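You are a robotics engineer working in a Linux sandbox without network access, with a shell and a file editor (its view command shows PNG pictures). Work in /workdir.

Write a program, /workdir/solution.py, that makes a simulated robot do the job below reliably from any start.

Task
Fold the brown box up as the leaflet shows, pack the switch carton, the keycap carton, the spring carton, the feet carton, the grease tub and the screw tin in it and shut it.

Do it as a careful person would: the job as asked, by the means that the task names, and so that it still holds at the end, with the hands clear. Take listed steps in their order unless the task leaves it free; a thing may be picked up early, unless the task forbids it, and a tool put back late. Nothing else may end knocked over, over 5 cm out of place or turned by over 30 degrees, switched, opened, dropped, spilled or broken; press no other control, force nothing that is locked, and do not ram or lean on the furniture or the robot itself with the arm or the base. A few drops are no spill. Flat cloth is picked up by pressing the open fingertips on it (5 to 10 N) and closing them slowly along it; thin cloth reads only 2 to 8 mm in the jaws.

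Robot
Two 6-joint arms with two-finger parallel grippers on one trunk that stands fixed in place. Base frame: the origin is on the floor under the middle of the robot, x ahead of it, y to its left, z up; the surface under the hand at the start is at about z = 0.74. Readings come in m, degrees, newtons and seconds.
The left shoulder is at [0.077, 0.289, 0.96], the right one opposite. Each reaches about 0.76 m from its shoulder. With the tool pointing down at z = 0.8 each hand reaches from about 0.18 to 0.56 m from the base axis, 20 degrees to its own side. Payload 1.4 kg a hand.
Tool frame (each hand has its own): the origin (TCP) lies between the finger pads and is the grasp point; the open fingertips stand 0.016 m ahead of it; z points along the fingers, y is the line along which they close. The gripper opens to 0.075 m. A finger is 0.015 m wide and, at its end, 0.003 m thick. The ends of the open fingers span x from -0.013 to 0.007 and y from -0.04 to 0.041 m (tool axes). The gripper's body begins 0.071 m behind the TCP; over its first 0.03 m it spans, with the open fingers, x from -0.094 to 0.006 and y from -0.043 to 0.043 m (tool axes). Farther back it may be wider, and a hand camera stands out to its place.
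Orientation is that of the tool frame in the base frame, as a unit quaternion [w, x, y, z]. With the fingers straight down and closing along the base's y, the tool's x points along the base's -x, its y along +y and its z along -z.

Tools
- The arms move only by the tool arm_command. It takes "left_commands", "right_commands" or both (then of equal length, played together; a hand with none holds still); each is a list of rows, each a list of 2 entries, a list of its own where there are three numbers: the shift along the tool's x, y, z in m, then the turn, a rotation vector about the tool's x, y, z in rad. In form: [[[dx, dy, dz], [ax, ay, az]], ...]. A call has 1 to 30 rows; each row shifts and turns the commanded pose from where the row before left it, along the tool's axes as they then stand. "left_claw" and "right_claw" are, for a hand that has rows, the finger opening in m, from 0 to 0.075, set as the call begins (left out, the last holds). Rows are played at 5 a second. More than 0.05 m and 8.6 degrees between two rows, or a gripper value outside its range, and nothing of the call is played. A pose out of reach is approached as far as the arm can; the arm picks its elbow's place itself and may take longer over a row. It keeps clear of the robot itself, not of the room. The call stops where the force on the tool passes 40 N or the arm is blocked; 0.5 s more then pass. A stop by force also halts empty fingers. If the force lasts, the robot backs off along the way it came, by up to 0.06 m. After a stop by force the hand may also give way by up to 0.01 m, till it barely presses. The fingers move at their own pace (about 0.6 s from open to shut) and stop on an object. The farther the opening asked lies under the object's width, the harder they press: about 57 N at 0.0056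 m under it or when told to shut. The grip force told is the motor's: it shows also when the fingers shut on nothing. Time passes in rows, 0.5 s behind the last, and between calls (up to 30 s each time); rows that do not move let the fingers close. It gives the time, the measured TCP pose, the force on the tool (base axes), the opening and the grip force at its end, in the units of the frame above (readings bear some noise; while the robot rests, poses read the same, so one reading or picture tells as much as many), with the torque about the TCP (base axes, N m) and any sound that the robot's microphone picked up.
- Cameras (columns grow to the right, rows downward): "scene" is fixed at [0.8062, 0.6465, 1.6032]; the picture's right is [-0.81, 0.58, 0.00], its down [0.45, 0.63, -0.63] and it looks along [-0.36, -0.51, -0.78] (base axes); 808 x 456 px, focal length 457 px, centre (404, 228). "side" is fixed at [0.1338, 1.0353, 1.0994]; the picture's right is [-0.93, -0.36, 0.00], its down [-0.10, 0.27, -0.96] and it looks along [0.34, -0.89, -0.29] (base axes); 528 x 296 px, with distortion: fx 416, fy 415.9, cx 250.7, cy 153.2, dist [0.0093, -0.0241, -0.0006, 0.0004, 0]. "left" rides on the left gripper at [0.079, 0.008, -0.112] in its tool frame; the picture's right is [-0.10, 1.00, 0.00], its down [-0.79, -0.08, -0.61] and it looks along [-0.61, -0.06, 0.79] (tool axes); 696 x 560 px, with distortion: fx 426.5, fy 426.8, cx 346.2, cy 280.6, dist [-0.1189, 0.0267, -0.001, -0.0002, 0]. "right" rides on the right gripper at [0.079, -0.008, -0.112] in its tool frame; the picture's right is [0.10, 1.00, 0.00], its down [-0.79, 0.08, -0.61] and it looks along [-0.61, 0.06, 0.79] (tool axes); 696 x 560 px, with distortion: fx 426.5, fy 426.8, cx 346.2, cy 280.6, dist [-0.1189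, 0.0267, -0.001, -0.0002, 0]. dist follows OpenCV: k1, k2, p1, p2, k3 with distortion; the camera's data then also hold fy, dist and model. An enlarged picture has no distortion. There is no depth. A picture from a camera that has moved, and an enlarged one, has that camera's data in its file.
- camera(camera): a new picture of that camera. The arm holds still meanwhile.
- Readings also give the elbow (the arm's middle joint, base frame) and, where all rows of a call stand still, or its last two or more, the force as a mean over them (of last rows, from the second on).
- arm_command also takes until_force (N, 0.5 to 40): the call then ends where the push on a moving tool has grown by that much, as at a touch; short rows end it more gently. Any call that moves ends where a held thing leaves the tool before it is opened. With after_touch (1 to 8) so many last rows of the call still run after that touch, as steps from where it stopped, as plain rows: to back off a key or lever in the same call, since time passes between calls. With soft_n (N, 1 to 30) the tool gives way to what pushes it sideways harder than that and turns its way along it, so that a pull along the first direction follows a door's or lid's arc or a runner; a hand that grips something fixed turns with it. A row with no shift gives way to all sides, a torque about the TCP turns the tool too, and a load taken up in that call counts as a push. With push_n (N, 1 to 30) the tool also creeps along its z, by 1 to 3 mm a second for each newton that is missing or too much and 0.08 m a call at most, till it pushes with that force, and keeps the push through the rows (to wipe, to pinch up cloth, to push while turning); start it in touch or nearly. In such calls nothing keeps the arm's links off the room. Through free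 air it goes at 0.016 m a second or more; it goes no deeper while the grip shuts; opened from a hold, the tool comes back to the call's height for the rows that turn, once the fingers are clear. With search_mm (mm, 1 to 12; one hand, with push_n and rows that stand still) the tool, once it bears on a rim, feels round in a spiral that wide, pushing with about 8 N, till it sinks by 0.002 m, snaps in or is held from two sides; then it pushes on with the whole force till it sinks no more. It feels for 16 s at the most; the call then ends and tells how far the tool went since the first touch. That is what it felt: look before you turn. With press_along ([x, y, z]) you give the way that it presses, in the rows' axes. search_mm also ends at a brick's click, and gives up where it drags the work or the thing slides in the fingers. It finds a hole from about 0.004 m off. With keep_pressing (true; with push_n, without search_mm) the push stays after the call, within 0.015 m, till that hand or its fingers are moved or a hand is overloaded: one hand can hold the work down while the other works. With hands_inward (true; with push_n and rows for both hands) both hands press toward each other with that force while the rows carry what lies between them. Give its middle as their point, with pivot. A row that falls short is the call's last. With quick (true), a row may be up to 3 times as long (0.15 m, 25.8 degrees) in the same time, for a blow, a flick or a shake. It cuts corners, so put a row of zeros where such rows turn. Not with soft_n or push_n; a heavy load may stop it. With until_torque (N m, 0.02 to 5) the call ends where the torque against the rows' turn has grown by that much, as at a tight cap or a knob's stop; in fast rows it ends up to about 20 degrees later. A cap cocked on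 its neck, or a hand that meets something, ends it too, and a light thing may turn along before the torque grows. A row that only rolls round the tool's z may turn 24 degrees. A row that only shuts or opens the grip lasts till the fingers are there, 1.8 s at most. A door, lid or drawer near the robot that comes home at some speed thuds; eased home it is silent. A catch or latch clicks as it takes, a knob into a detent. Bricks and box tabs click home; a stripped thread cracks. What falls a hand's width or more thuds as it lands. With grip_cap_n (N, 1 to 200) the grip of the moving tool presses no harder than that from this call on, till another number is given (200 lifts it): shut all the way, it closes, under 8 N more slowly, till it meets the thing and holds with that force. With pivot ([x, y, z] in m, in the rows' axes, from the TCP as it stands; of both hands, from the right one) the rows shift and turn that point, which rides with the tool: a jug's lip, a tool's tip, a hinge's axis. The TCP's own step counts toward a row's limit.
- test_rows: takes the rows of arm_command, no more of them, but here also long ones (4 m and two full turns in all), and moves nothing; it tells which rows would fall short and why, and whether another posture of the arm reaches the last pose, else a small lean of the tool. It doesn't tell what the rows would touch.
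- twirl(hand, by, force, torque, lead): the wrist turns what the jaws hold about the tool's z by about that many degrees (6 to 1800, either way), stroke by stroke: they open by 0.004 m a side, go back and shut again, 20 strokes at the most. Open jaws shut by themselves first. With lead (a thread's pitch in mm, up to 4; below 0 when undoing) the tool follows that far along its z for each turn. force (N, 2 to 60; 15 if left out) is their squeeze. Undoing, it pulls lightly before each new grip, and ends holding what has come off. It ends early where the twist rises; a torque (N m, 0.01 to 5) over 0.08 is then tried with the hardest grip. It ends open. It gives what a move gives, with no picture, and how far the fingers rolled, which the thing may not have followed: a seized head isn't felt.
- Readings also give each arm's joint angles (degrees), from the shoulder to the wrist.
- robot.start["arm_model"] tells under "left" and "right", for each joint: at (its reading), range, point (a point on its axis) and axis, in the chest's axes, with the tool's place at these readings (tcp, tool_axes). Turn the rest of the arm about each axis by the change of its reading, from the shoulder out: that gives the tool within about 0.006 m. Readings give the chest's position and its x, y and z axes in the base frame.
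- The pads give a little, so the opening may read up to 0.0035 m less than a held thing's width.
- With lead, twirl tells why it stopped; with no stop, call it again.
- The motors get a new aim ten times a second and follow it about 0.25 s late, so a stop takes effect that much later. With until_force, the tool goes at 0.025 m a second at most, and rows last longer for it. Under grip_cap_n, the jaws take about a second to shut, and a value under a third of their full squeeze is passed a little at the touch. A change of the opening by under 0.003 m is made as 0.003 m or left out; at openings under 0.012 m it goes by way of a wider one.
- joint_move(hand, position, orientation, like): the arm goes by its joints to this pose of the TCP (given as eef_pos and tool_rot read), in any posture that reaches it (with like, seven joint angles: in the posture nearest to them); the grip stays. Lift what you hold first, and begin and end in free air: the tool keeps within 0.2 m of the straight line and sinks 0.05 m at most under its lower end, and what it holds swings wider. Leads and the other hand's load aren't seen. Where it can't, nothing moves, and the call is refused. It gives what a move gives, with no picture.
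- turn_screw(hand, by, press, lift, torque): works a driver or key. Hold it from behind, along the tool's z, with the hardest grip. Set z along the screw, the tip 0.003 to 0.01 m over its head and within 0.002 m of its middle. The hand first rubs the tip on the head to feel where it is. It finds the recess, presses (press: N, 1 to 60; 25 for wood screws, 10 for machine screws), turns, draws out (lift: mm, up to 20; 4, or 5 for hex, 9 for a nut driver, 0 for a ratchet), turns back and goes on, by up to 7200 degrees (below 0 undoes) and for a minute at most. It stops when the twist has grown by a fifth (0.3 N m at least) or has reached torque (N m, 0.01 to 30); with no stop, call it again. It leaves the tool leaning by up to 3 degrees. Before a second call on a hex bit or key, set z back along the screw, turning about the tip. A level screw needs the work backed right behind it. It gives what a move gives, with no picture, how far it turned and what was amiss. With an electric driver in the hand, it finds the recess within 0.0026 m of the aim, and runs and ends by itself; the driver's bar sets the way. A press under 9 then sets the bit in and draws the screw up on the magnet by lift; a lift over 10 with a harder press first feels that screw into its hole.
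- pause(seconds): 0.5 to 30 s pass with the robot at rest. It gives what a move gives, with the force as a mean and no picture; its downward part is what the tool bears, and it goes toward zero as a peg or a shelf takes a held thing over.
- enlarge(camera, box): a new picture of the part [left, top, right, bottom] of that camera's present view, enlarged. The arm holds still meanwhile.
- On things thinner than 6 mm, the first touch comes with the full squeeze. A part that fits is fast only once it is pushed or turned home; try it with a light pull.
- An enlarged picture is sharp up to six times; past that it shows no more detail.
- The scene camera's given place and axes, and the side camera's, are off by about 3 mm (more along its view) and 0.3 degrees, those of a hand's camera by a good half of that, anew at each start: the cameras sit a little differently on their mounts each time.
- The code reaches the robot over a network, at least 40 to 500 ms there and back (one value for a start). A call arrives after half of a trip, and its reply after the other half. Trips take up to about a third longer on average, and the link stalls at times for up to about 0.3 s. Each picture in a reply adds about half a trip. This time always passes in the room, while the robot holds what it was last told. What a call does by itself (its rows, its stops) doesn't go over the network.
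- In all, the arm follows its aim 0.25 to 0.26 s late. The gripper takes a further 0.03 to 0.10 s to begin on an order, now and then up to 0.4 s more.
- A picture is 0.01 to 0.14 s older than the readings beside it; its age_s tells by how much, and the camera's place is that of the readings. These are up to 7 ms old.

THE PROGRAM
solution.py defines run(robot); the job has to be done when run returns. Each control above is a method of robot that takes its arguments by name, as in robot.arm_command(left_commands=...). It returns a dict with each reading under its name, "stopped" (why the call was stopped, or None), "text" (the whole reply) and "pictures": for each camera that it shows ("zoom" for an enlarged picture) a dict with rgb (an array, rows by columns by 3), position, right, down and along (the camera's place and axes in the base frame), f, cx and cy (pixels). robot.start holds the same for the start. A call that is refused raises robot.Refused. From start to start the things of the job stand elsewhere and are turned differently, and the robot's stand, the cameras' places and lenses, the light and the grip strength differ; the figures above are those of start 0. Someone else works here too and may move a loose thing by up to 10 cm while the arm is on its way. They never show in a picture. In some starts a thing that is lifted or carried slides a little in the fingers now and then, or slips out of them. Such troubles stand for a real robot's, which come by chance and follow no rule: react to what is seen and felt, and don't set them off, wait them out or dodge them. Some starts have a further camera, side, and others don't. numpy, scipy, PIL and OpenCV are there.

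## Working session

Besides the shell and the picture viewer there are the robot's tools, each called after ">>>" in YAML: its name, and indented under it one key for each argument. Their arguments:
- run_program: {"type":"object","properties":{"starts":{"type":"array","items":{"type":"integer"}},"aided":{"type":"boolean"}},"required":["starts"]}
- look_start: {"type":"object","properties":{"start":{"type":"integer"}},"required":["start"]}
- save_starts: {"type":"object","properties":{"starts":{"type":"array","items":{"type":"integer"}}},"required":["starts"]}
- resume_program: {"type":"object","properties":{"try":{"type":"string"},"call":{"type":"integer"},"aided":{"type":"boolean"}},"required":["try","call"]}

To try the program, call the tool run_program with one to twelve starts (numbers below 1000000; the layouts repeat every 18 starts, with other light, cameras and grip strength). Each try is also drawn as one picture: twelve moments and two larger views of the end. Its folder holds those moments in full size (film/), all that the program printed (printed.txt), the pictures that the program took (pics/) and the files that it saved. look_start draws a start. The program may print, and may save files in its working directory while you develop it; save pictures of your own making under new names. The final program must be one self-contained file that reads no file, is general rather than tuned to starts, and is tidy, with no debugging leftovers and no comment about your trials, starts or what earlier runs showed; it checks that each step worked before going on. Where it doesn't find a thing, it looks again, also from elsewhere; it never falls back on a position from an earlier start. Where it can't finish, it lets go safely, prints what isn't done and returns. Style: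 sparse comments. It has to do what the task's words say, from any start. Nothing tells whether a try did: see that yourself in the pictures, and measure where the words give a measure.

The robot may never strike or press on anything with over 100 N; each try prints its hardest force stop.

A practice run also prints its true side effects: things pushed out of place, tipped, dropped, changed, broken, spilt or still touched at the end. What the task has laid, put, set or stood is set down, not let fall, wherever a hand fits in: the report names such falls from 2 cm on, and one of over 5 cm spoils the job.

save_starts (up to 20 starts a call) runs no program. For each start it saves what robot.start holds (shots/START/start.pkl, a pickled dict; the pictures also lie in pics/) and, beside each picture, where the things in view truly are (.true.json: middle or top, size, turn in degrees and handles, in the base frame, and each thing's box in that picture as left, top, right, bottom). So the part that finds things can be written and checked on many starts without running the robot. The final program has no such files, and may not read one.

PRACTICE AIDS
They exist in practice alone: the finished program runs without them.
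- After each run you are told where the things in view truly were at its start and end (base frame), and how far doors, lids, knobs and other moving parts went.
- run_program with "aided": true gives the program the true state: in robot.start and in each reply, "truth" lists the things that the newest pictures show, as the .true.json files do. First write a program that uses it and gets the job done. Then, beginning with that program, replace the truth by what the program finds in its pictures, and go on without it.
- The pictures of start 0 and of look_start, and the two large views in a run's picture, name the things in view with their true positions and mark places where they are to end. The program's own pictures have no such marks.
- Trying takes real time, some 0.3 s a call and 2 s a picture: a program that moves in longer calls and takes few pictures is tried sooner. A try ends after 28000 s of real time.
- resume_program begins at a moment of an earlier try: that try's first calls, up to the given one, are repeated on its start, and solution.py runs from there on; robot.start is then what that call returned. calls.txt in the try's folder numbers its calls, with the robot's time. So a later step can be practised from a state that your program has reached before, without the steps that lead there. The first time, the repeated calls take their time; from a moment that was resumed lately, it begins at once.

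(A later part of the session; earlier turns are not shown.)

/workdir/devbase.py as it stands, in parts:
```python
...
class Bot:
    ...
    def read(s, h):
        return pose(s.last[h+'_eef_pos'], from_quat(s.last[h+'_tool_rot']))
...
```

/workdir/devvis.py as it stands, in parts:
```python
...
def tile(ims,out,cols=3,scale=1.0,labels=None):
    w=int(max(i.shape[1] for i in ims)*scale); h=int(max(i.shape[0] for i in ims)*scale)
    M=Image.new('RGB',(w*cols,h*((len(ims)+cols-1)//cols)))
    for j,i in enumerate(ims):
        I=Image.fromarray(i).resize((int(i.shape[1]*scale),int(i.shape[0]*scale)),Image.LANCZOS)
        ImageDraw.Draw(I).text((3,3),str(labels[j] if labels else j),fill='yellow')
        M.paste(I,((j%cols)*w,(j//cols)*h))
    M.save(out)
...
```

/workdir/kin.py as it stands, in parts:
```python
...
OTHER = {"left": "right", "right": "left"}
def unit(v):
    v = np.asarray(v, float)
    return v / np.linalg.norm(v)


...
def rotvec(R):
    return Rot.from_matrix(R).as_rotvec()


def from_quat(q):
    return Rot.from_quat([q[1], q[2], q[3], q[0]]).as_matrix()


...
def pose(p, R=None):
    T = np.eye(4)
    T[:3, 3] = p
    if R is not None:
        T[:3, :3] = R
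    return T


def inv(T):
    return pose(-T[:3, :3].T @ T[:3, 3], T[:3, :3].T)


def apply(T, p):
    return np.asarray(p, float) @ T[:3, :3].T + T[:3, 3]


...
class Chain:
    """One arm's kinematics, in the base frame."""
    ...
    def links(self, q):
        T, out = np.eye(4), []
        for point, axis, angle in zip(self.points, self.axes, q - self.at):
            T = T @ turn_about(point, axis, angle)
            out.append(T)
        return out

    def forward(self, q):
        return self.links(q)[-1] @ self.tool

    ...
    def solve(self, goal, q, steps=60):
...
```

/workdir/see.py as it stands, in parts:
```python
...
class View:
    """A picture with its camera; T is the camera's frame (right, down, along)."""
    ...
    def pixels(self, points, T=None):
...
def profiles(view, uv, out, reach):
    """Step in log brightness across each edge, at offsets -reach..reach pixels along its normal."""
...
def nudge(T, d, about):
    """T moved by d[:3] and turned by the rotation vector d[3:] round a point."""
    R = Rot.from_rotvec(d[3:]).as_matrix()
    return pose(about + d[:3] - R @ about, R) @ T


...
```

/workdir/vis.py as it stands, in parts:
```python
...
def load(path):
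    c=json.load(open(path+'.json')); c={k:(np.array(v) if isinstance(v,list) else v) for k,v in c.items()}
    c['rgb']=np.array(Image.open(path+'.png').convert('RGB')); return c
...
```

View /workdir/pics/a.png

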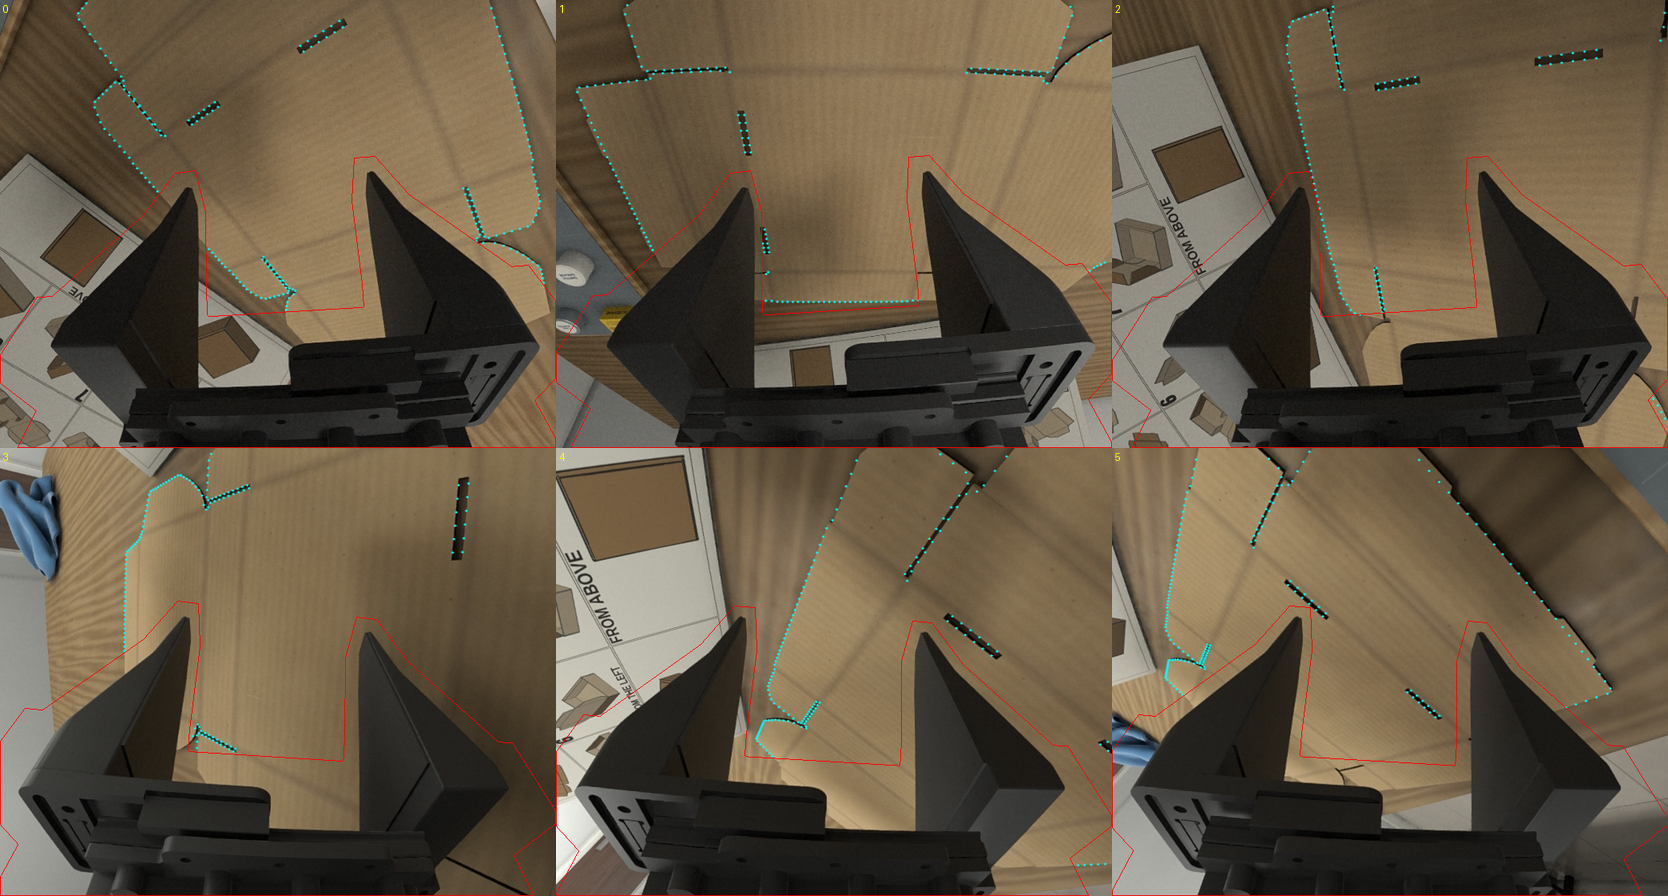

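```bash
cd /workdir; python3 t1.py 004_start4 004_start13 >/dev/null; cat > t2.py <<'E'
import pickle,sys
for f in ('kin','see','devvis'): exec(open(f+'.py').read())
cal=pickle.load(open('cal.pkl','rb'))
def torque(ch,q):
    L=ch.links(q); tau=np.zeros(6)
    P=ch.points
    coms=[(1,0.5*(P[1]+P[2]),1.3),(2,0.5*(P[2]+P[3]),1.0),(3,P[4],0.45),(4,P[5],0.4),(5,apply(ch.tool,[-0.035,0,-0.09]),0.7)]
    for j in range(6):
        a=L[j][:3,:3]@ch.axes[j]; p=apply(L[j],P[j])
        for k,c,m in coms:
            if k>=j: tau[j]+=a@np.cross(apply(L[k],c)-p,[0,0,-9.81*m])
    return tau
for run in ('004_start4','004_start13'):
  st=pickle.load(open(f'shots/{run.split("start")[1]}/start.pkl','rb'))
  chest=pose(st['chest position'],np.array(st['chest axes']).T)
  for h in OTHER:
    ch=Chain(st['arm_model'][h],chest)
    D=[d for d in cal if d['run']==run and d['h']==h and d['share']>0.72 and d['n']>70]
    taus=np.array([torque(ch,d['q']) for d in D])
    fk=[ch.forward(d['q']) for d in D]
    print(run,h,len(D),'fk err',np.abs([f[:3,3]-d['T'][:3,3] for f,d in zip(fk,D)]).max(), 'tau range',taus.min(0).round(1),taus.max(0).round(1))
    for mode in ('off','off+sag','off+sag+mount'):
        def res(v):
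            r=[]
            for d,tau,f in zip(D,taus,fk):
                dq=v[:6]+(v[6:12]*tau if 'sag' in mode else 0)
                Tp=ch.forward(d['q']+np.radians(dq))@inv(f)@d['T']
                if 'mount' in mode: Tp=Tp@nudge(np.eye(4),np.r_[v[12:15]/1000,np.radians(v[15:18])],d['mount'][:3,3])
                r+=[1000*(Tp[:3,3]-d['Tt'][:3,3]),3*np.degrees(rotvec(Tp[:3,:3]@d['Tt'][:3,:3].T))]
            return np.r_[np.concatenate(r),v[:12]*0.1,v[12:15]*0.3,v[15:]*3]
        s=least_squares(res,np.zeros(18),loss='soft_l1')
        r=s.fun[:-18].reshape(-1,6)
        print('  ',mode,s.x.round(2)[:{'off':6,'off+sag':12}.get(mode,18)],'rms mm',r[:,:3].std(0).round(2),'deg',(r[:,3:].std(0)/3).round(2))
E
python3 t2.py
```

```text
004_start4 left 22 fk err 0.0007311431442679206 tau range [ 0.   6.4  3.7 -0.2 -0.3 -0. ] [ 0.  12.2  5.3  0.9  0.5  0. ]
   off [ 0.27 -2.03  3.55 -4.3   0.    2.39] rms mm [2.76 1.69 2.03] deg [0.23 0.33 0.23]
   off+sag [ 0.26 -3.46  2.62 -4.08 -0.1   2.4  -0.    0.14  0.2  -0.21  1.34  3.3 ] rms mm [1.92 1.55 1.17] deg [0.29 0.42 0.22]
   off+sag+mount [ 0.26 -2.64  2.33 -4.08 -0.04  2.36  0.    0.11  0.21 -0.45  0.71  4.5   0.94 -0.14 -2.18  0.21 -0.23  0.  ] rms mm [1.91 1.42 1.18] deg [0.27 0.36 0.25]
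004_start4 right 25 fk err 0.0006568886958542297 tau range [ 0.   5.7  5.1  0.1 -0.2 -0. ] [ 0.  14.4  6.4  1.6  0.3  0. ]
   off [-0.23  1.4  -1.58  2.35  0.84  2.27] rms mm [1.63 1.67 1.56] deg [0.29 0.28 0.25]
   off+sag [-0.23  2.01 -1.63  1.63  0.84  2.29 -0.   -0.05  0.01  0.66  0.37 -1.35] rms mm [1.53 1.63 1.34] deg [0.29 0.24 0.23]
   off+sag+mount [-0.26  1.14 -1.18  1.64  0.84  2.26 -0.   -0.03  0.01  0.87 -0.05 -0.39 -0.87 -0.4   3.03  0.06 -0.1   0.02] rms mm [1.41 1.53 1.28] deg [0.24 0.24 0.23]
004_start13 left 20 fk err 0.0005700862501107906 tau range [ 0.   7.1  4.3  0.1 -0.3 -0. ] [ 0.  12.8  5.5  0.9  0.4  0. ]
   off [ 1.23 -0.63  0.75 -0.73  1.39 -4.36] rms mm [1.39 2.03 1.66] deg [0.47 0.67 0.35]
   off+sag [ 1.21 -0.9  -0.54 -0.79  1.39 -4.31 -0.    0.02  0.27  0.02 -0.18  9.2 ] rms mm [1.27 1.94 1.63] deg [0.45 0.67 0.4 ]
   off+sag+mount [ 0.98 -0.48 -0.13 -0.76  1.02 -4.52 -0.    0.02  0.1   0.13  0.24  9.55  2.86 -0.97 -0.68 -0.44 -0.23  0.03] rms mm [1.4  1.14 1.46] deg [0.28 0.59 0.34]
004_start13 right 22 fk err 0.0007525026387755207 tau range [ 0.   9.3  5.3  0.8 -0.1 -0. ] [ 0.  14.2  6.4  1.6  0.3  0. ]
   off [ 0.25  1.17 -0.93  1.36  1.68 -1.51] rms mm [2.99 2.49 3.46] deg [0.42 0.61 0.3 ]
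   off+sag [ 0.24  1.88 -0.73  0.5   1.65 -1.43  0.   -0.05 -0.05  0.77  0.76 -4.06] rms mm [2.68 2.49 3.53] deg [0.49 0.62 0.24]
   off+sag+mount [ 0.07  0.99 -0.97  1.06  1.72 -1.62  0.   -0.02  0.03  0.59 -0.77 -3.35 -2.7   1.17  3.41  0.27 -0.18 -0.02] rms mm [1.79 2.34 3.52] deg [0.35 0.61 0.22]
```

```bash
cd /workdir; cat > t3.py <<'E'
import pickle,sys
for f in ('kin','see','devvis'): exec(open(f+'.py').read())
import itertools
for run in ('004_start4','004_start13'):
  st=pickle.load(open(f'shots/{run.split("start")[1]}/start.pkl','rb'))
  chest=pose(st['chest position'],np.array(st['chest axes']).T)
  rec=pickle.load(open(f'runs/{run}/rec.pkl','rb'))
  for h in OTHER:
    ch=Chain(st['arm_model'][h],chest); prev=None; E=[];V=[]
    for r in rec:
        if r['hand']!=h or r['kind'] not in('go','jump'): continue
        q=np.radians(r['reply'][h+'_joint angles'])[[0,1,3,4,5,6]]
        qc,e=ch.solve(r['cmd'],q)
        if prev is not None and r['kind']=='go' and np.abs(prev-r['cmd']).max()>0.01:
            rv=rotvec(r['cmd'][:3,:3].T@prev[:3,:3]); a=0.1
            Tb=pose(r['cmd'][:3,3]*(1-a)+a*prev[:3,3],r['cmd'][:3,:3]@Rot.from_rotvec(a*rv).as_matrix())
            qb,_=ch.solve(Tb,qc)
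            E.append(np.degrees(q-qc)); V.append(np.degrees(qc-qb))
        prev=r['cmd']
    E=np.array(E);V=np.array(V)
    print(run,h)
    for j in range(6):
        m=np.abs(V[:,j])>0.4
        A=np.c_[np.ones(m.sum()),np.sign(V[m,j])]; c=np.linalg.lstsq(A,E[m,j],rcond=None)[0]
        print('  j',j,'bias %.2f lag %.2f rms %.2f'%(c[0],c[1],(E[m,j]-A@c).std()), (E[m,j]*np.sign(V[m,j])).round(1)[:14] if h=='left' else '')
E
python3 t3.py
```

```text
004_start4 left
  j 0 bias 0.03 lag -0.22 rms 0.12 [-0.3 -0.2 -0.2 -0.2 -0.3 -0.  -0.2 -0.1 -0.5 -0.2 -0.2 -0.4 -0.4 -0. ]
  j 1 bias -0.21 lag -0.79 rms 0.35 [-0.5 -0.8 -1.2 -0.9 -0.8 -0.3 -1.4 -0.7 -0.8 -0.4 -0.6 -1.1 -1.2 -0.6]
  j 2 bias 0.28 lag -0.72 rms 0.26 [-0.4 -0.9 -0.8 -0.7 -0.7 -0.1 -1.6 -0.3 -0.7 -0.7 -0.2 -0.9 -0.4 -1. ]
  j 3 bias 0.01 lag -0.50 rms 0.26 [-1.  -0.2 -0.8 -0.5 -0.5 -0.9 -0.3 -0.6 -0.4 -0.4 -0.2 -0.5 -0.6 -0.4]
  j 4 bias -0.04 lag -0.44 rms 0.18 [-0.4 -0.3 -0.5 -0.7 -0.6 -0.3 -0.5 -0.3 -0.7 -0.7 -0.2 -0.2 -0.5 -0.2]
  j 5 bias -0.04 lag -0.48 rms 0.14 [-0.3 -0.7 -0.3 -0.4 -0.7 -0.3 -0.3 -0.4 -0.5 -0.4 -0.7 -0.3 -0.6 -0.4]
004_start4 right
  j 0 bias 0.05 lag -0.26 rms 0.12 
  j 1 bias -0.25 lag -1.09 rms 0.44 
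  j 2 bias 0.71 lag -0.96 rms 0.66 
  j 3 bias -0.36 lag -0.73 rms 0.41 
  j 4 bias 0.04 lag -0.40 rms 0.17 
  j 5 bias -0.09 lag -0.41 rms 0.17 
004_start13 left
  j 0 bias 0.00 lag -0.30 rms 0.20 [-0.5 -0.6 -0.5 -0.5 -0.4 -0.   0.  -0.1 -0.4 -0.4 -0.3 -0.3 -0.7 -0.2]
  j 1 bias -0.18 lag -0.97 rms 0.18 [-0.6 -0.7 -1.3 -0.8 -1.2 -0.8 -1.4 -0.8 -1.2 -0.8 -1.  -1.3 -0.8 -0.8]
  j 2 bias 0.56 lag -0.82 rms 0.40 [-0.2  0.1 -1.6 -0.6 -0.9 -0.  -1.1 -0.1 -1.2 -0.8 -1.6 -0.3 -1.5 -2.2]
  j 3 bias -0.26 lag -0.44 rms 0.31 [ 0.1 -1.2 -0.5 -0.6  0.1 -0.3 -0.   0.3 -0.7 -1.  -0.5 -1.   0.2 -0.4]
  j 4 bias -0.02 lag -0.36 rms 0.14 [-0.4 -0.3 -0.7 -0.3 -0.2 -0.5 -0.  -0.4 -0.3 -0.4 -0.3 -0.4 -0.3 -0.3]
  j 5 bias 0.14 lag -0.53 rms 0.21 [-0.5 -0.2 -0.8 -0.6 -0.8 -0.4 -0.5 -0.2 -0.5 -0.7 -0.6 -0.7 -0.4 -0.3]
004_start13 right
  j 0 bias 0.07 lag -0.19 rms 0.12 
  j 1 bias -0.02 lag -1.08 rms 0.49 
  j 2 bias 0.18 lag -0.66 rms 0.85 
  j 3 bias -0.12 lag -0.77 rms 0.53 
  j 4 bias 0.03 lag -0.43 rms 0.15 
  j 5 bias 0.02 lag -0.33 rms 0.15 
```

```bash
cd /workdir; cat > t4.py <<'E'
import pickle,sys
for f in ('kin','see','devvis'): exec(open(f+'.py').read())
ims=[]
for s in range(18):
  st=pickle.load(open(f'shots/{s}/start.pkl','rb'))
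  for h in ('left',):
    v=View(st['pictures'][h]); T=pose(st[h+'_eef_pos'],from_quat(st[h+'_tool_rot'])); M=inv(T)@v.told
    print(s,h,M[:3,3],M[:3,2],M[:3,0],v.f,v.centre,v.size,v.dist, st[h+'_opening'], '| scene f',st['pictures']['scene']['f'],st['pictures']['scene'].get('dist'), st['pictures']['side']['position'].round(2))
    if s<8:
      for sg in (-1,1):
        P=np.array([[0.007,sg*0.0375,-0.02],[0.007,sg*0.0375,0.016],[0.007,sg*0.0405,0.016],[0.007,sg*0.0455,-0.012]])
        uv=v.pixels(apply(T,P)); c=uv[1].astype(int)+[0,15]
        im=cv2.resize(v.rgb[c[1]-40:c[1]+40,c[0]-30:c[0]+30],None,fx=4,fy=4,interpolation=cv2.INTER_CUBIC)
        im=((im/255.)**0.6*255).astype(np.uint8)
        cv2.polylines(im,[((uv-c+[30,40]+.5)*4).astype(np.int32)],False,(255,0,0),1)
        ims.append(im)
tile(ims,'pics/a.png',8,0.85)
E
python3 t4.py | cut -c1-250
```

```text
0 left [ 0.0791  0.0071 -0.1128] [-0.6081 -0.0593  0.7917] [-0.0968  0.9953  0.0002] [426.5 426.8] [345.7 280.1] [696 560] [-0.1189  0.0267 -0.001  -0.0002  0.    ] 0.0749 | scene f 456.7 None [0.13 1.04 1.1 ]
1 left [ 0.0788  0.0085 -0.1127] [-0.6092 -0.0607  0.7907] [-0.0982  0.9952  0.0007] [426.5 426.8] [345.7 280.1] [696 560] [-0.1189  0.0267 -0.001  -0.0002  0.    ] 0.0749 | scene f 626.4 None [-0.05  0.95  1.06]
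2 left [ 0.0795  0.0079 -0.1126] [-0.6077 -0.0585  0.792 ] [-0.0952  0.9955  0.0005] [426.5 426.8] [345.7 280.1] [696 560] [-0.1189  0.0267 -0.001  -0.0002  0.    ] 0.075 | scene f 626.4 None [ 0.28 -0.92  1.09]
3 left [ 0.0784  0.0078 -0.1125] [-0.6081 -0.0612  0.7915] [-0.0993  0.9951  0.0006] [426.5 426.8] [345.7 280.1] [696 560] [-0.1189  0.0267 -0.001  -0.0002  0.    ] 0.075 | scene f 456.4 None [-0.09  0.91  1.28]
4 left [ 0.0787  0.0083 -0.1124] [-0.6102 -0.0603  0.79  ] [-0.0974  0.9952  0.0007] [426.5 426.8] [345.7 280.1] [696 560] [-0.1189  0.0267 -0.001  -0.0002  0.    ] 0.075 | scene f 534.1 None [-0.33  1.47  1.54]
5 left [ 0.0787  0.007  -0.1126] [-0.6091 -0.0589  0.7909] [-0.0962  0.9954  0.    ] [426.5 426.8] [345.7 280.1] [696 560] [-0.1189  0.0267 -0.001  -0.0002  0.    ] 0.075 | scene f 431.6 None [ 0.32 -0.71  1.14]
6 left [ 0.079   0.0072 -0.1125] [-0.6084 -0.0588  0.7914] [-0.097   0.9953 -0.0006] [426.5 426.8] [345.7 280.1] [696 560] [-0.1189  0.0267 -0.001  -0.0002  0.    ] 0.075 | scene f 485.6 None [-0.01  1.72  1.23]
7 left [ 0.0788  0.0071 -0.1126] [-0.6083 -0.0584  0.7916] [-0.0972  0.9953 -0.0013] [426.5 426.8] [345.7 280.1] [696 560] [-0.1189  0.0267 -0.001  -0.0002  0.    ] 0.075 | scene f 457.0 None [0.07 1.24 1.26]
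8 left [ 0.0791  0.0081 -0.1125] [-0.6078 -0.0587  0.7919] [-0.0962  0.9954 -0.0001] [426.5 426.8] [345.7 280.1] [696 560] [-0.1189  0.0267 -0.001  -0.0002  0.    ] 0.0751 | scene f 432.7 None [0.88 0.85 1.24]
9 left [ 0.0791  0.0067 -0.1127] [-0.6085 -0.0599  0.7913] [-0.0964  0.9953  0.0012] [426.5 426.8] [345.7 280.1] [696 560] [-0.1189  0.0267 -0.001  -0.0002  0.    ] 0.0749 | scene f 626.4 None [-0.1   1.27  1.26]
10 left [ 0.0789  0.0085 -0.1126] [-0.6106 -0.0595  0.7897] [-0.0975  0.9952 -0.0004] [426.5 426.8] [345.7 280.1] [696 560] [-0.1189  0.0267 -0.001  -0.0002  0.    ] 0.075 | scene f 533.2 None [0.04 1.33 1.23]
11 left [ 0.079   0.0083 -0.1128] [-0.609  -0.061   0.7908] [-0.096   0.9954  0.0028] [426.5 426.8] [345.7 280.1] [696 560] [-0.1189  0.0267 -0.001  -0.0002  0.    ] 0.075 | scene f 520.6 None [-0.3   1.58  1.3 ]
12 left [ 0.0793  0.0082 -0.1124] [-0.6092 -0.0587  0.7908] [-0.0977  0.9952 -0.0014] [426.5 426.8] [345.7 280.1] [696 560] [-0.1189  0.0267 -0.001  -0.0002  0.    ] 0.0749 | scene f 626.4 None [-0.03  0.79  1.25]
13 left [ 0.0792  0.0084 -0.1127] [-0.6102 -0.0582  0.7901] [-0.0961  0.9954 -0.0009] [426.5 426.8] [345.7 280.1] [696 560] [-0.1189  0.0267 -0.001  -0.0002  0.    ] 0.0749 | scene f 435.2 None [-0.16  1.56  1.46]
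14 left [ 0.0793  0.0079 -0.1126] [-0.6087 -0.0595  0.7912] [-0.0969  0.9953  0.0003] [426.5 426.8] [345.7 280.1] [696 560] [-0.1189  0.0267 -0.001  -0.0002  0.    ] 0.075 | scene f 465.4 None [0.09 0.95 1.18]
15 left [ 0.0785  0.0074 -0.1125] [-0.6092 -0.0599  0.7907] [-0.0968  0.9953  0.0008] [426.5 426.8] [345.7 280.1] [696 560] [-0.1189  0.0267 -0.001  -0.0002  0.    ] 0.0749 | scene f 615.7 None [-0.32  1.55  1.41]
16 left [ 0.0795  0.0075 -0.1124] [-0.6086 -0.0613  0.7911] [-0.098   0.9952  0.0018] [426.5 426.8] [345.7 280.1] [696 560] [-0.1189  0.0267 -0.001  -0.0002  0.    ] 0.075 | scene f 626.4 None [-0.05 -0.84  1.06]
17 left [ 0.0794  0.0082 -0.1123] [-0.6093 -0.0588  0.7907] [-0.0965  0.9953 -0.0004] [426.5 426.8] [345.7 280.1] [696 560] [-0.1189  0.0267 -0.001  -0.0002  0.    ] 0.075 | scene f 421.3 None [0.29 1.38 1.19]
```

View /workdir/pics/a.png

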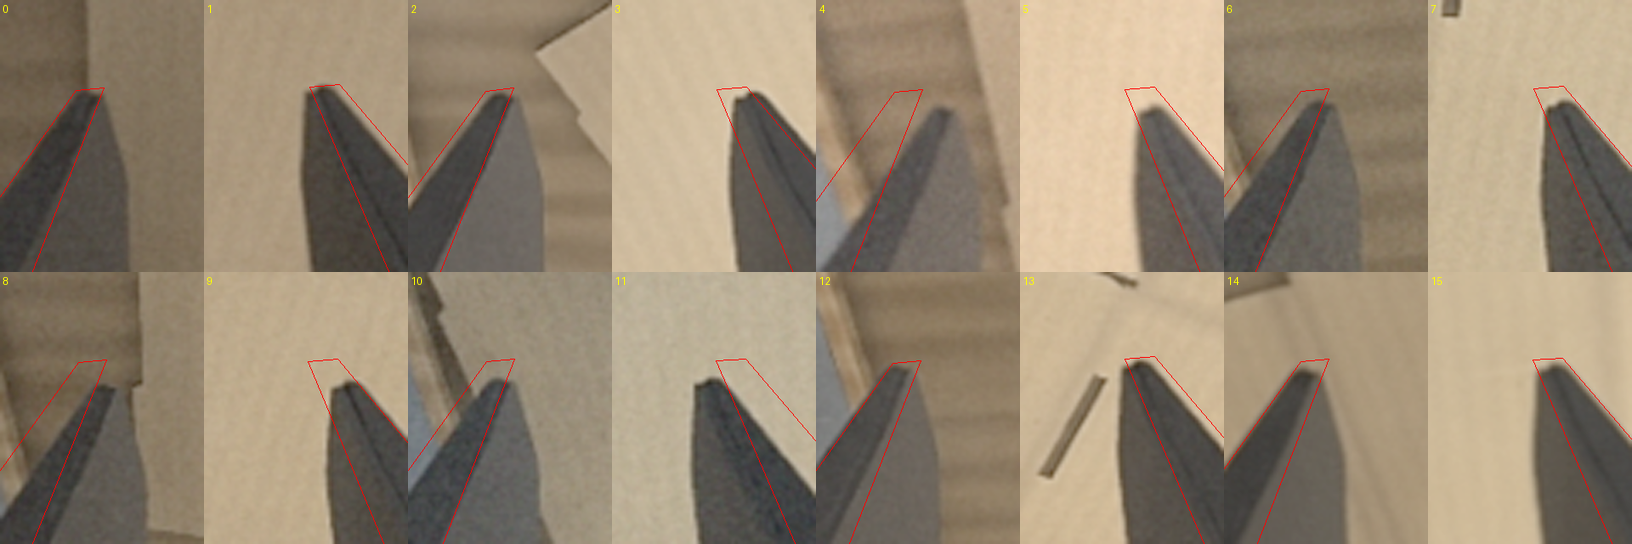

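```bash
cd /workdir; cat > t5.py <<'E'
import pickle,sys
for f in ('kin','see','devvis'): exec(open(f+'.py').read())
V=[]
for s in range(18):
  st=pickle.load(open(f'shots/{s}/start.pkl','rb'))
  for h in OTHER:
    v=View(st['pictures'][h]); T=pose(st[h+'_eef_pos'],from_quat(st[h+'_tool_rot'])); v.T=inv(T)@v.told; v.h=h; v.op=st[h+'_opening']; V.append(v)
for h in OTHER:
    Ms=np.array([v.T for v in V if v.h==h]); M=pose(Ms[:,:3,3].mean(0),Rot.from_matrix(Ms[:,:3,:3]).mean().as_matrix()); print(h,M)
    for v in V:
        if v.h==h: v.M=M; v.T=M.copy()
zo=np.array([14,8,0,-8,-14,-22,-32,-42,-50.]); zi=np.array([14,8,0,-8,-16,-24,-32.])
th0=np.r_[np.interp(zo,[-60,-12,16],[28,8,3]),np.interp(zi,[-52,-12,16],[-72,-32,-9]),[15.5, 0.0]]
def model(th,op):
    P=[];D=[];S=[]
    for s in (-1,1):
        o=np.c_[np.full(len(zo),6.5),s*(op*500+th[:len(zo)]),zo]; i=np.c_[th[len(zo):-2],np.full(len(zi),s*op*500),zi]
        e=np.array([[4,s*op*500,th[-2]],[th[len(zo)]+1,s*op*500,th[-2]]]); t=np.array([[6.5,s*(op*500+2.2),th[-2]],[6.5,s*(op*500+0.8),th[-2]]])
        for L,k in ((o[::-1],s),(i,s),(e,s),(t,s)):
            for a,b in zip(L[:-1],L[1:]):
                for u in (0.25,0.75): P.append(a+u*(b-a)); D.append(unit(b-a)); S.append(k)
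    return np.array(P)/1000,np.array(D),np.array(S)
th=th0.copy(); X=np.zeros((len(V),6))
def cam(v,x): return nudge(v.M,np.r_[x[:3]*0.0017,x[3:]*0.003],v.M[:3,3])
for reach in (14,10,6,4,3,2,2):
    Mt=[]
    for v,x in zip(V,X):
        P,D,S=model(th,v.op); T=cam(v,x); uv=v.pixels(P,T); t=v.pixels(P+1e-3*D,T)-uv; out=np.c_[-t[:,1],t[:,0]]/np.linalg.norm(t,axis=1)[:,None]*S[:,None]
        off,step=profiles(v,uv,out,reach); st=-step.mean(2); b=np.clip(st.argmax(1),1,len(off)-2); a,m,c=(st[np.arange(len(b)),b+k] for k in(-1,0,1))
        sh=off[b]+0.5*np.clip((a-c)/np.minimum(2*(a-2*m+c),-1e-6),-1,1)
        Mt.append((uv+sh[:,None]*out,out,np.clip((m-0.08)/0.2,0,1)))
    def r1(v,m,x,th):
        return ((v.pixels(model(th,v.op)[0],cam(v,x))-m[0])*m[1]).sum(1)*m[2]
    for it in range(2):
        for k,(v,m) in enumerate(zip(V,Mt)):
            X[k]=least_squares(lambda x:np.r_[r1(v,m,x,th),x*0.7],X[k],loss='soft_l1',f_scale=0.7).x
        for h in OTHER:
            k=[i for i,v in enumerate(V) if v.h==h]
        X-=X.mean(0)
        th=least_squares(lambda t:np.r_[np.concatenate([r1(v,m,x,t) for v,m,x in zip(V,Mt,X)]),(t-th0)*0.1],th,loss='soft_l1',f_scale=0.7).x
    print(reach,th.round(1),np.median(np.abs(np.concatenate([r1(v,m,x,th) for v,m,x in zip(V,Mt,X)]))), np.mean([m[2].mean() for m in Mt]))
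print(X.std(0), X[::2].mean(0))
ims=[]
for v,x in list(zip(V,X))[:4]:
    im=cv2.resize(v.rgb[190:430,90:620],None,fx=1.5,fy=1.5); 
    for p in v.pixels(model(th,v.op)[0],cam(v,x)): cv2.circle(im,(int((p[0]-89.5)*1.5),int((p[1]-189.5)*1.5)),1,(0,255,255),-1)
    ims.append(im)
tile(ims,'pics/a.png',2)
E
python3 t5.py
```

```text
left [[-0.097  -0.7873 -0.6089  0.079 ]
 [ 0.9953 -0.0766 -0.0595  0.0078]
 [ 0.0002 -0.6118  0.791  -0.1126]
 [ 0.      0.      0.      1.    ]]
right [[ 0.0978 -0.7872 -0.6089  0.079 ]
 [ 0.9952  0.077   0.0603 -0.0077]
 [-0.0006 -0.6119  0.791  -0.1127]
 [ 0.      0.      0.      1.    ]]
14 [  2.4   3.6   5.    6.4   8.   11.4  15.5  19.8  22.9  -6.7 -11.8 -18.8 -23.6 -27.9 -31.5 -38.7  14.3   0. ] 0.8176781840604416 0.8227043
10 [  2.5   3.6   5.    6.4   7.9  11.4  15.5  19.8  23.   -6.1 -11.3 -18.2 -23.7 -29.1 -33.5 -38.7  14.4   0. ] 0.6558439626534301 0.8268049
6 [  2.5   3.6   5.    6.4   7.9  11.4  15.5  19.8  23.   -5.5 -10.7 -17.8 -23.1 -29.  -33.4 -38.6  14.4   0. ] 0.5563010139688038 0.8151881
4 [  2.5   3.6   5.    6.4   7.9  11.4  15.5  19.8  23.   -5.2 -10.6 -17.6 -23.1 -28.7 -33.5 -38.6  14.3   0. ] 0.5072859716400754 0.80742043
3 [  2.5   3.6   5.    6.4   7.8  11.4  15.5  19.8  23.   -5.2 -10.5 -17.5 -23.1 -28.7 -33.5 -38.6  14.3   0. ] 0.49255891086623105 0.80234003
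2 [  2.5   3.6   5.    6.4   7.8  11.4  15.5  19.8  23.   -5.1 -10.4 -17.5 -23.  -28.7 -33.5 -38.6  14.3   0. ] 0.4833253445522781 0.7977844
2 [  2.5   3.6   5.    6.4   7.8  11.4  15.5  19.8  23.   -5.1 -10.4 -17.5 -23.  -28.7 -33.5 -38.6  14.3   0. ] 0.48241883254791 0.79735947
[0.9727 0.6085 1.3406 0.4433 0.5574 0.31  ] [-0.042  -0.0159  0.0171  0.3064 -0.0289  0.1948]
```

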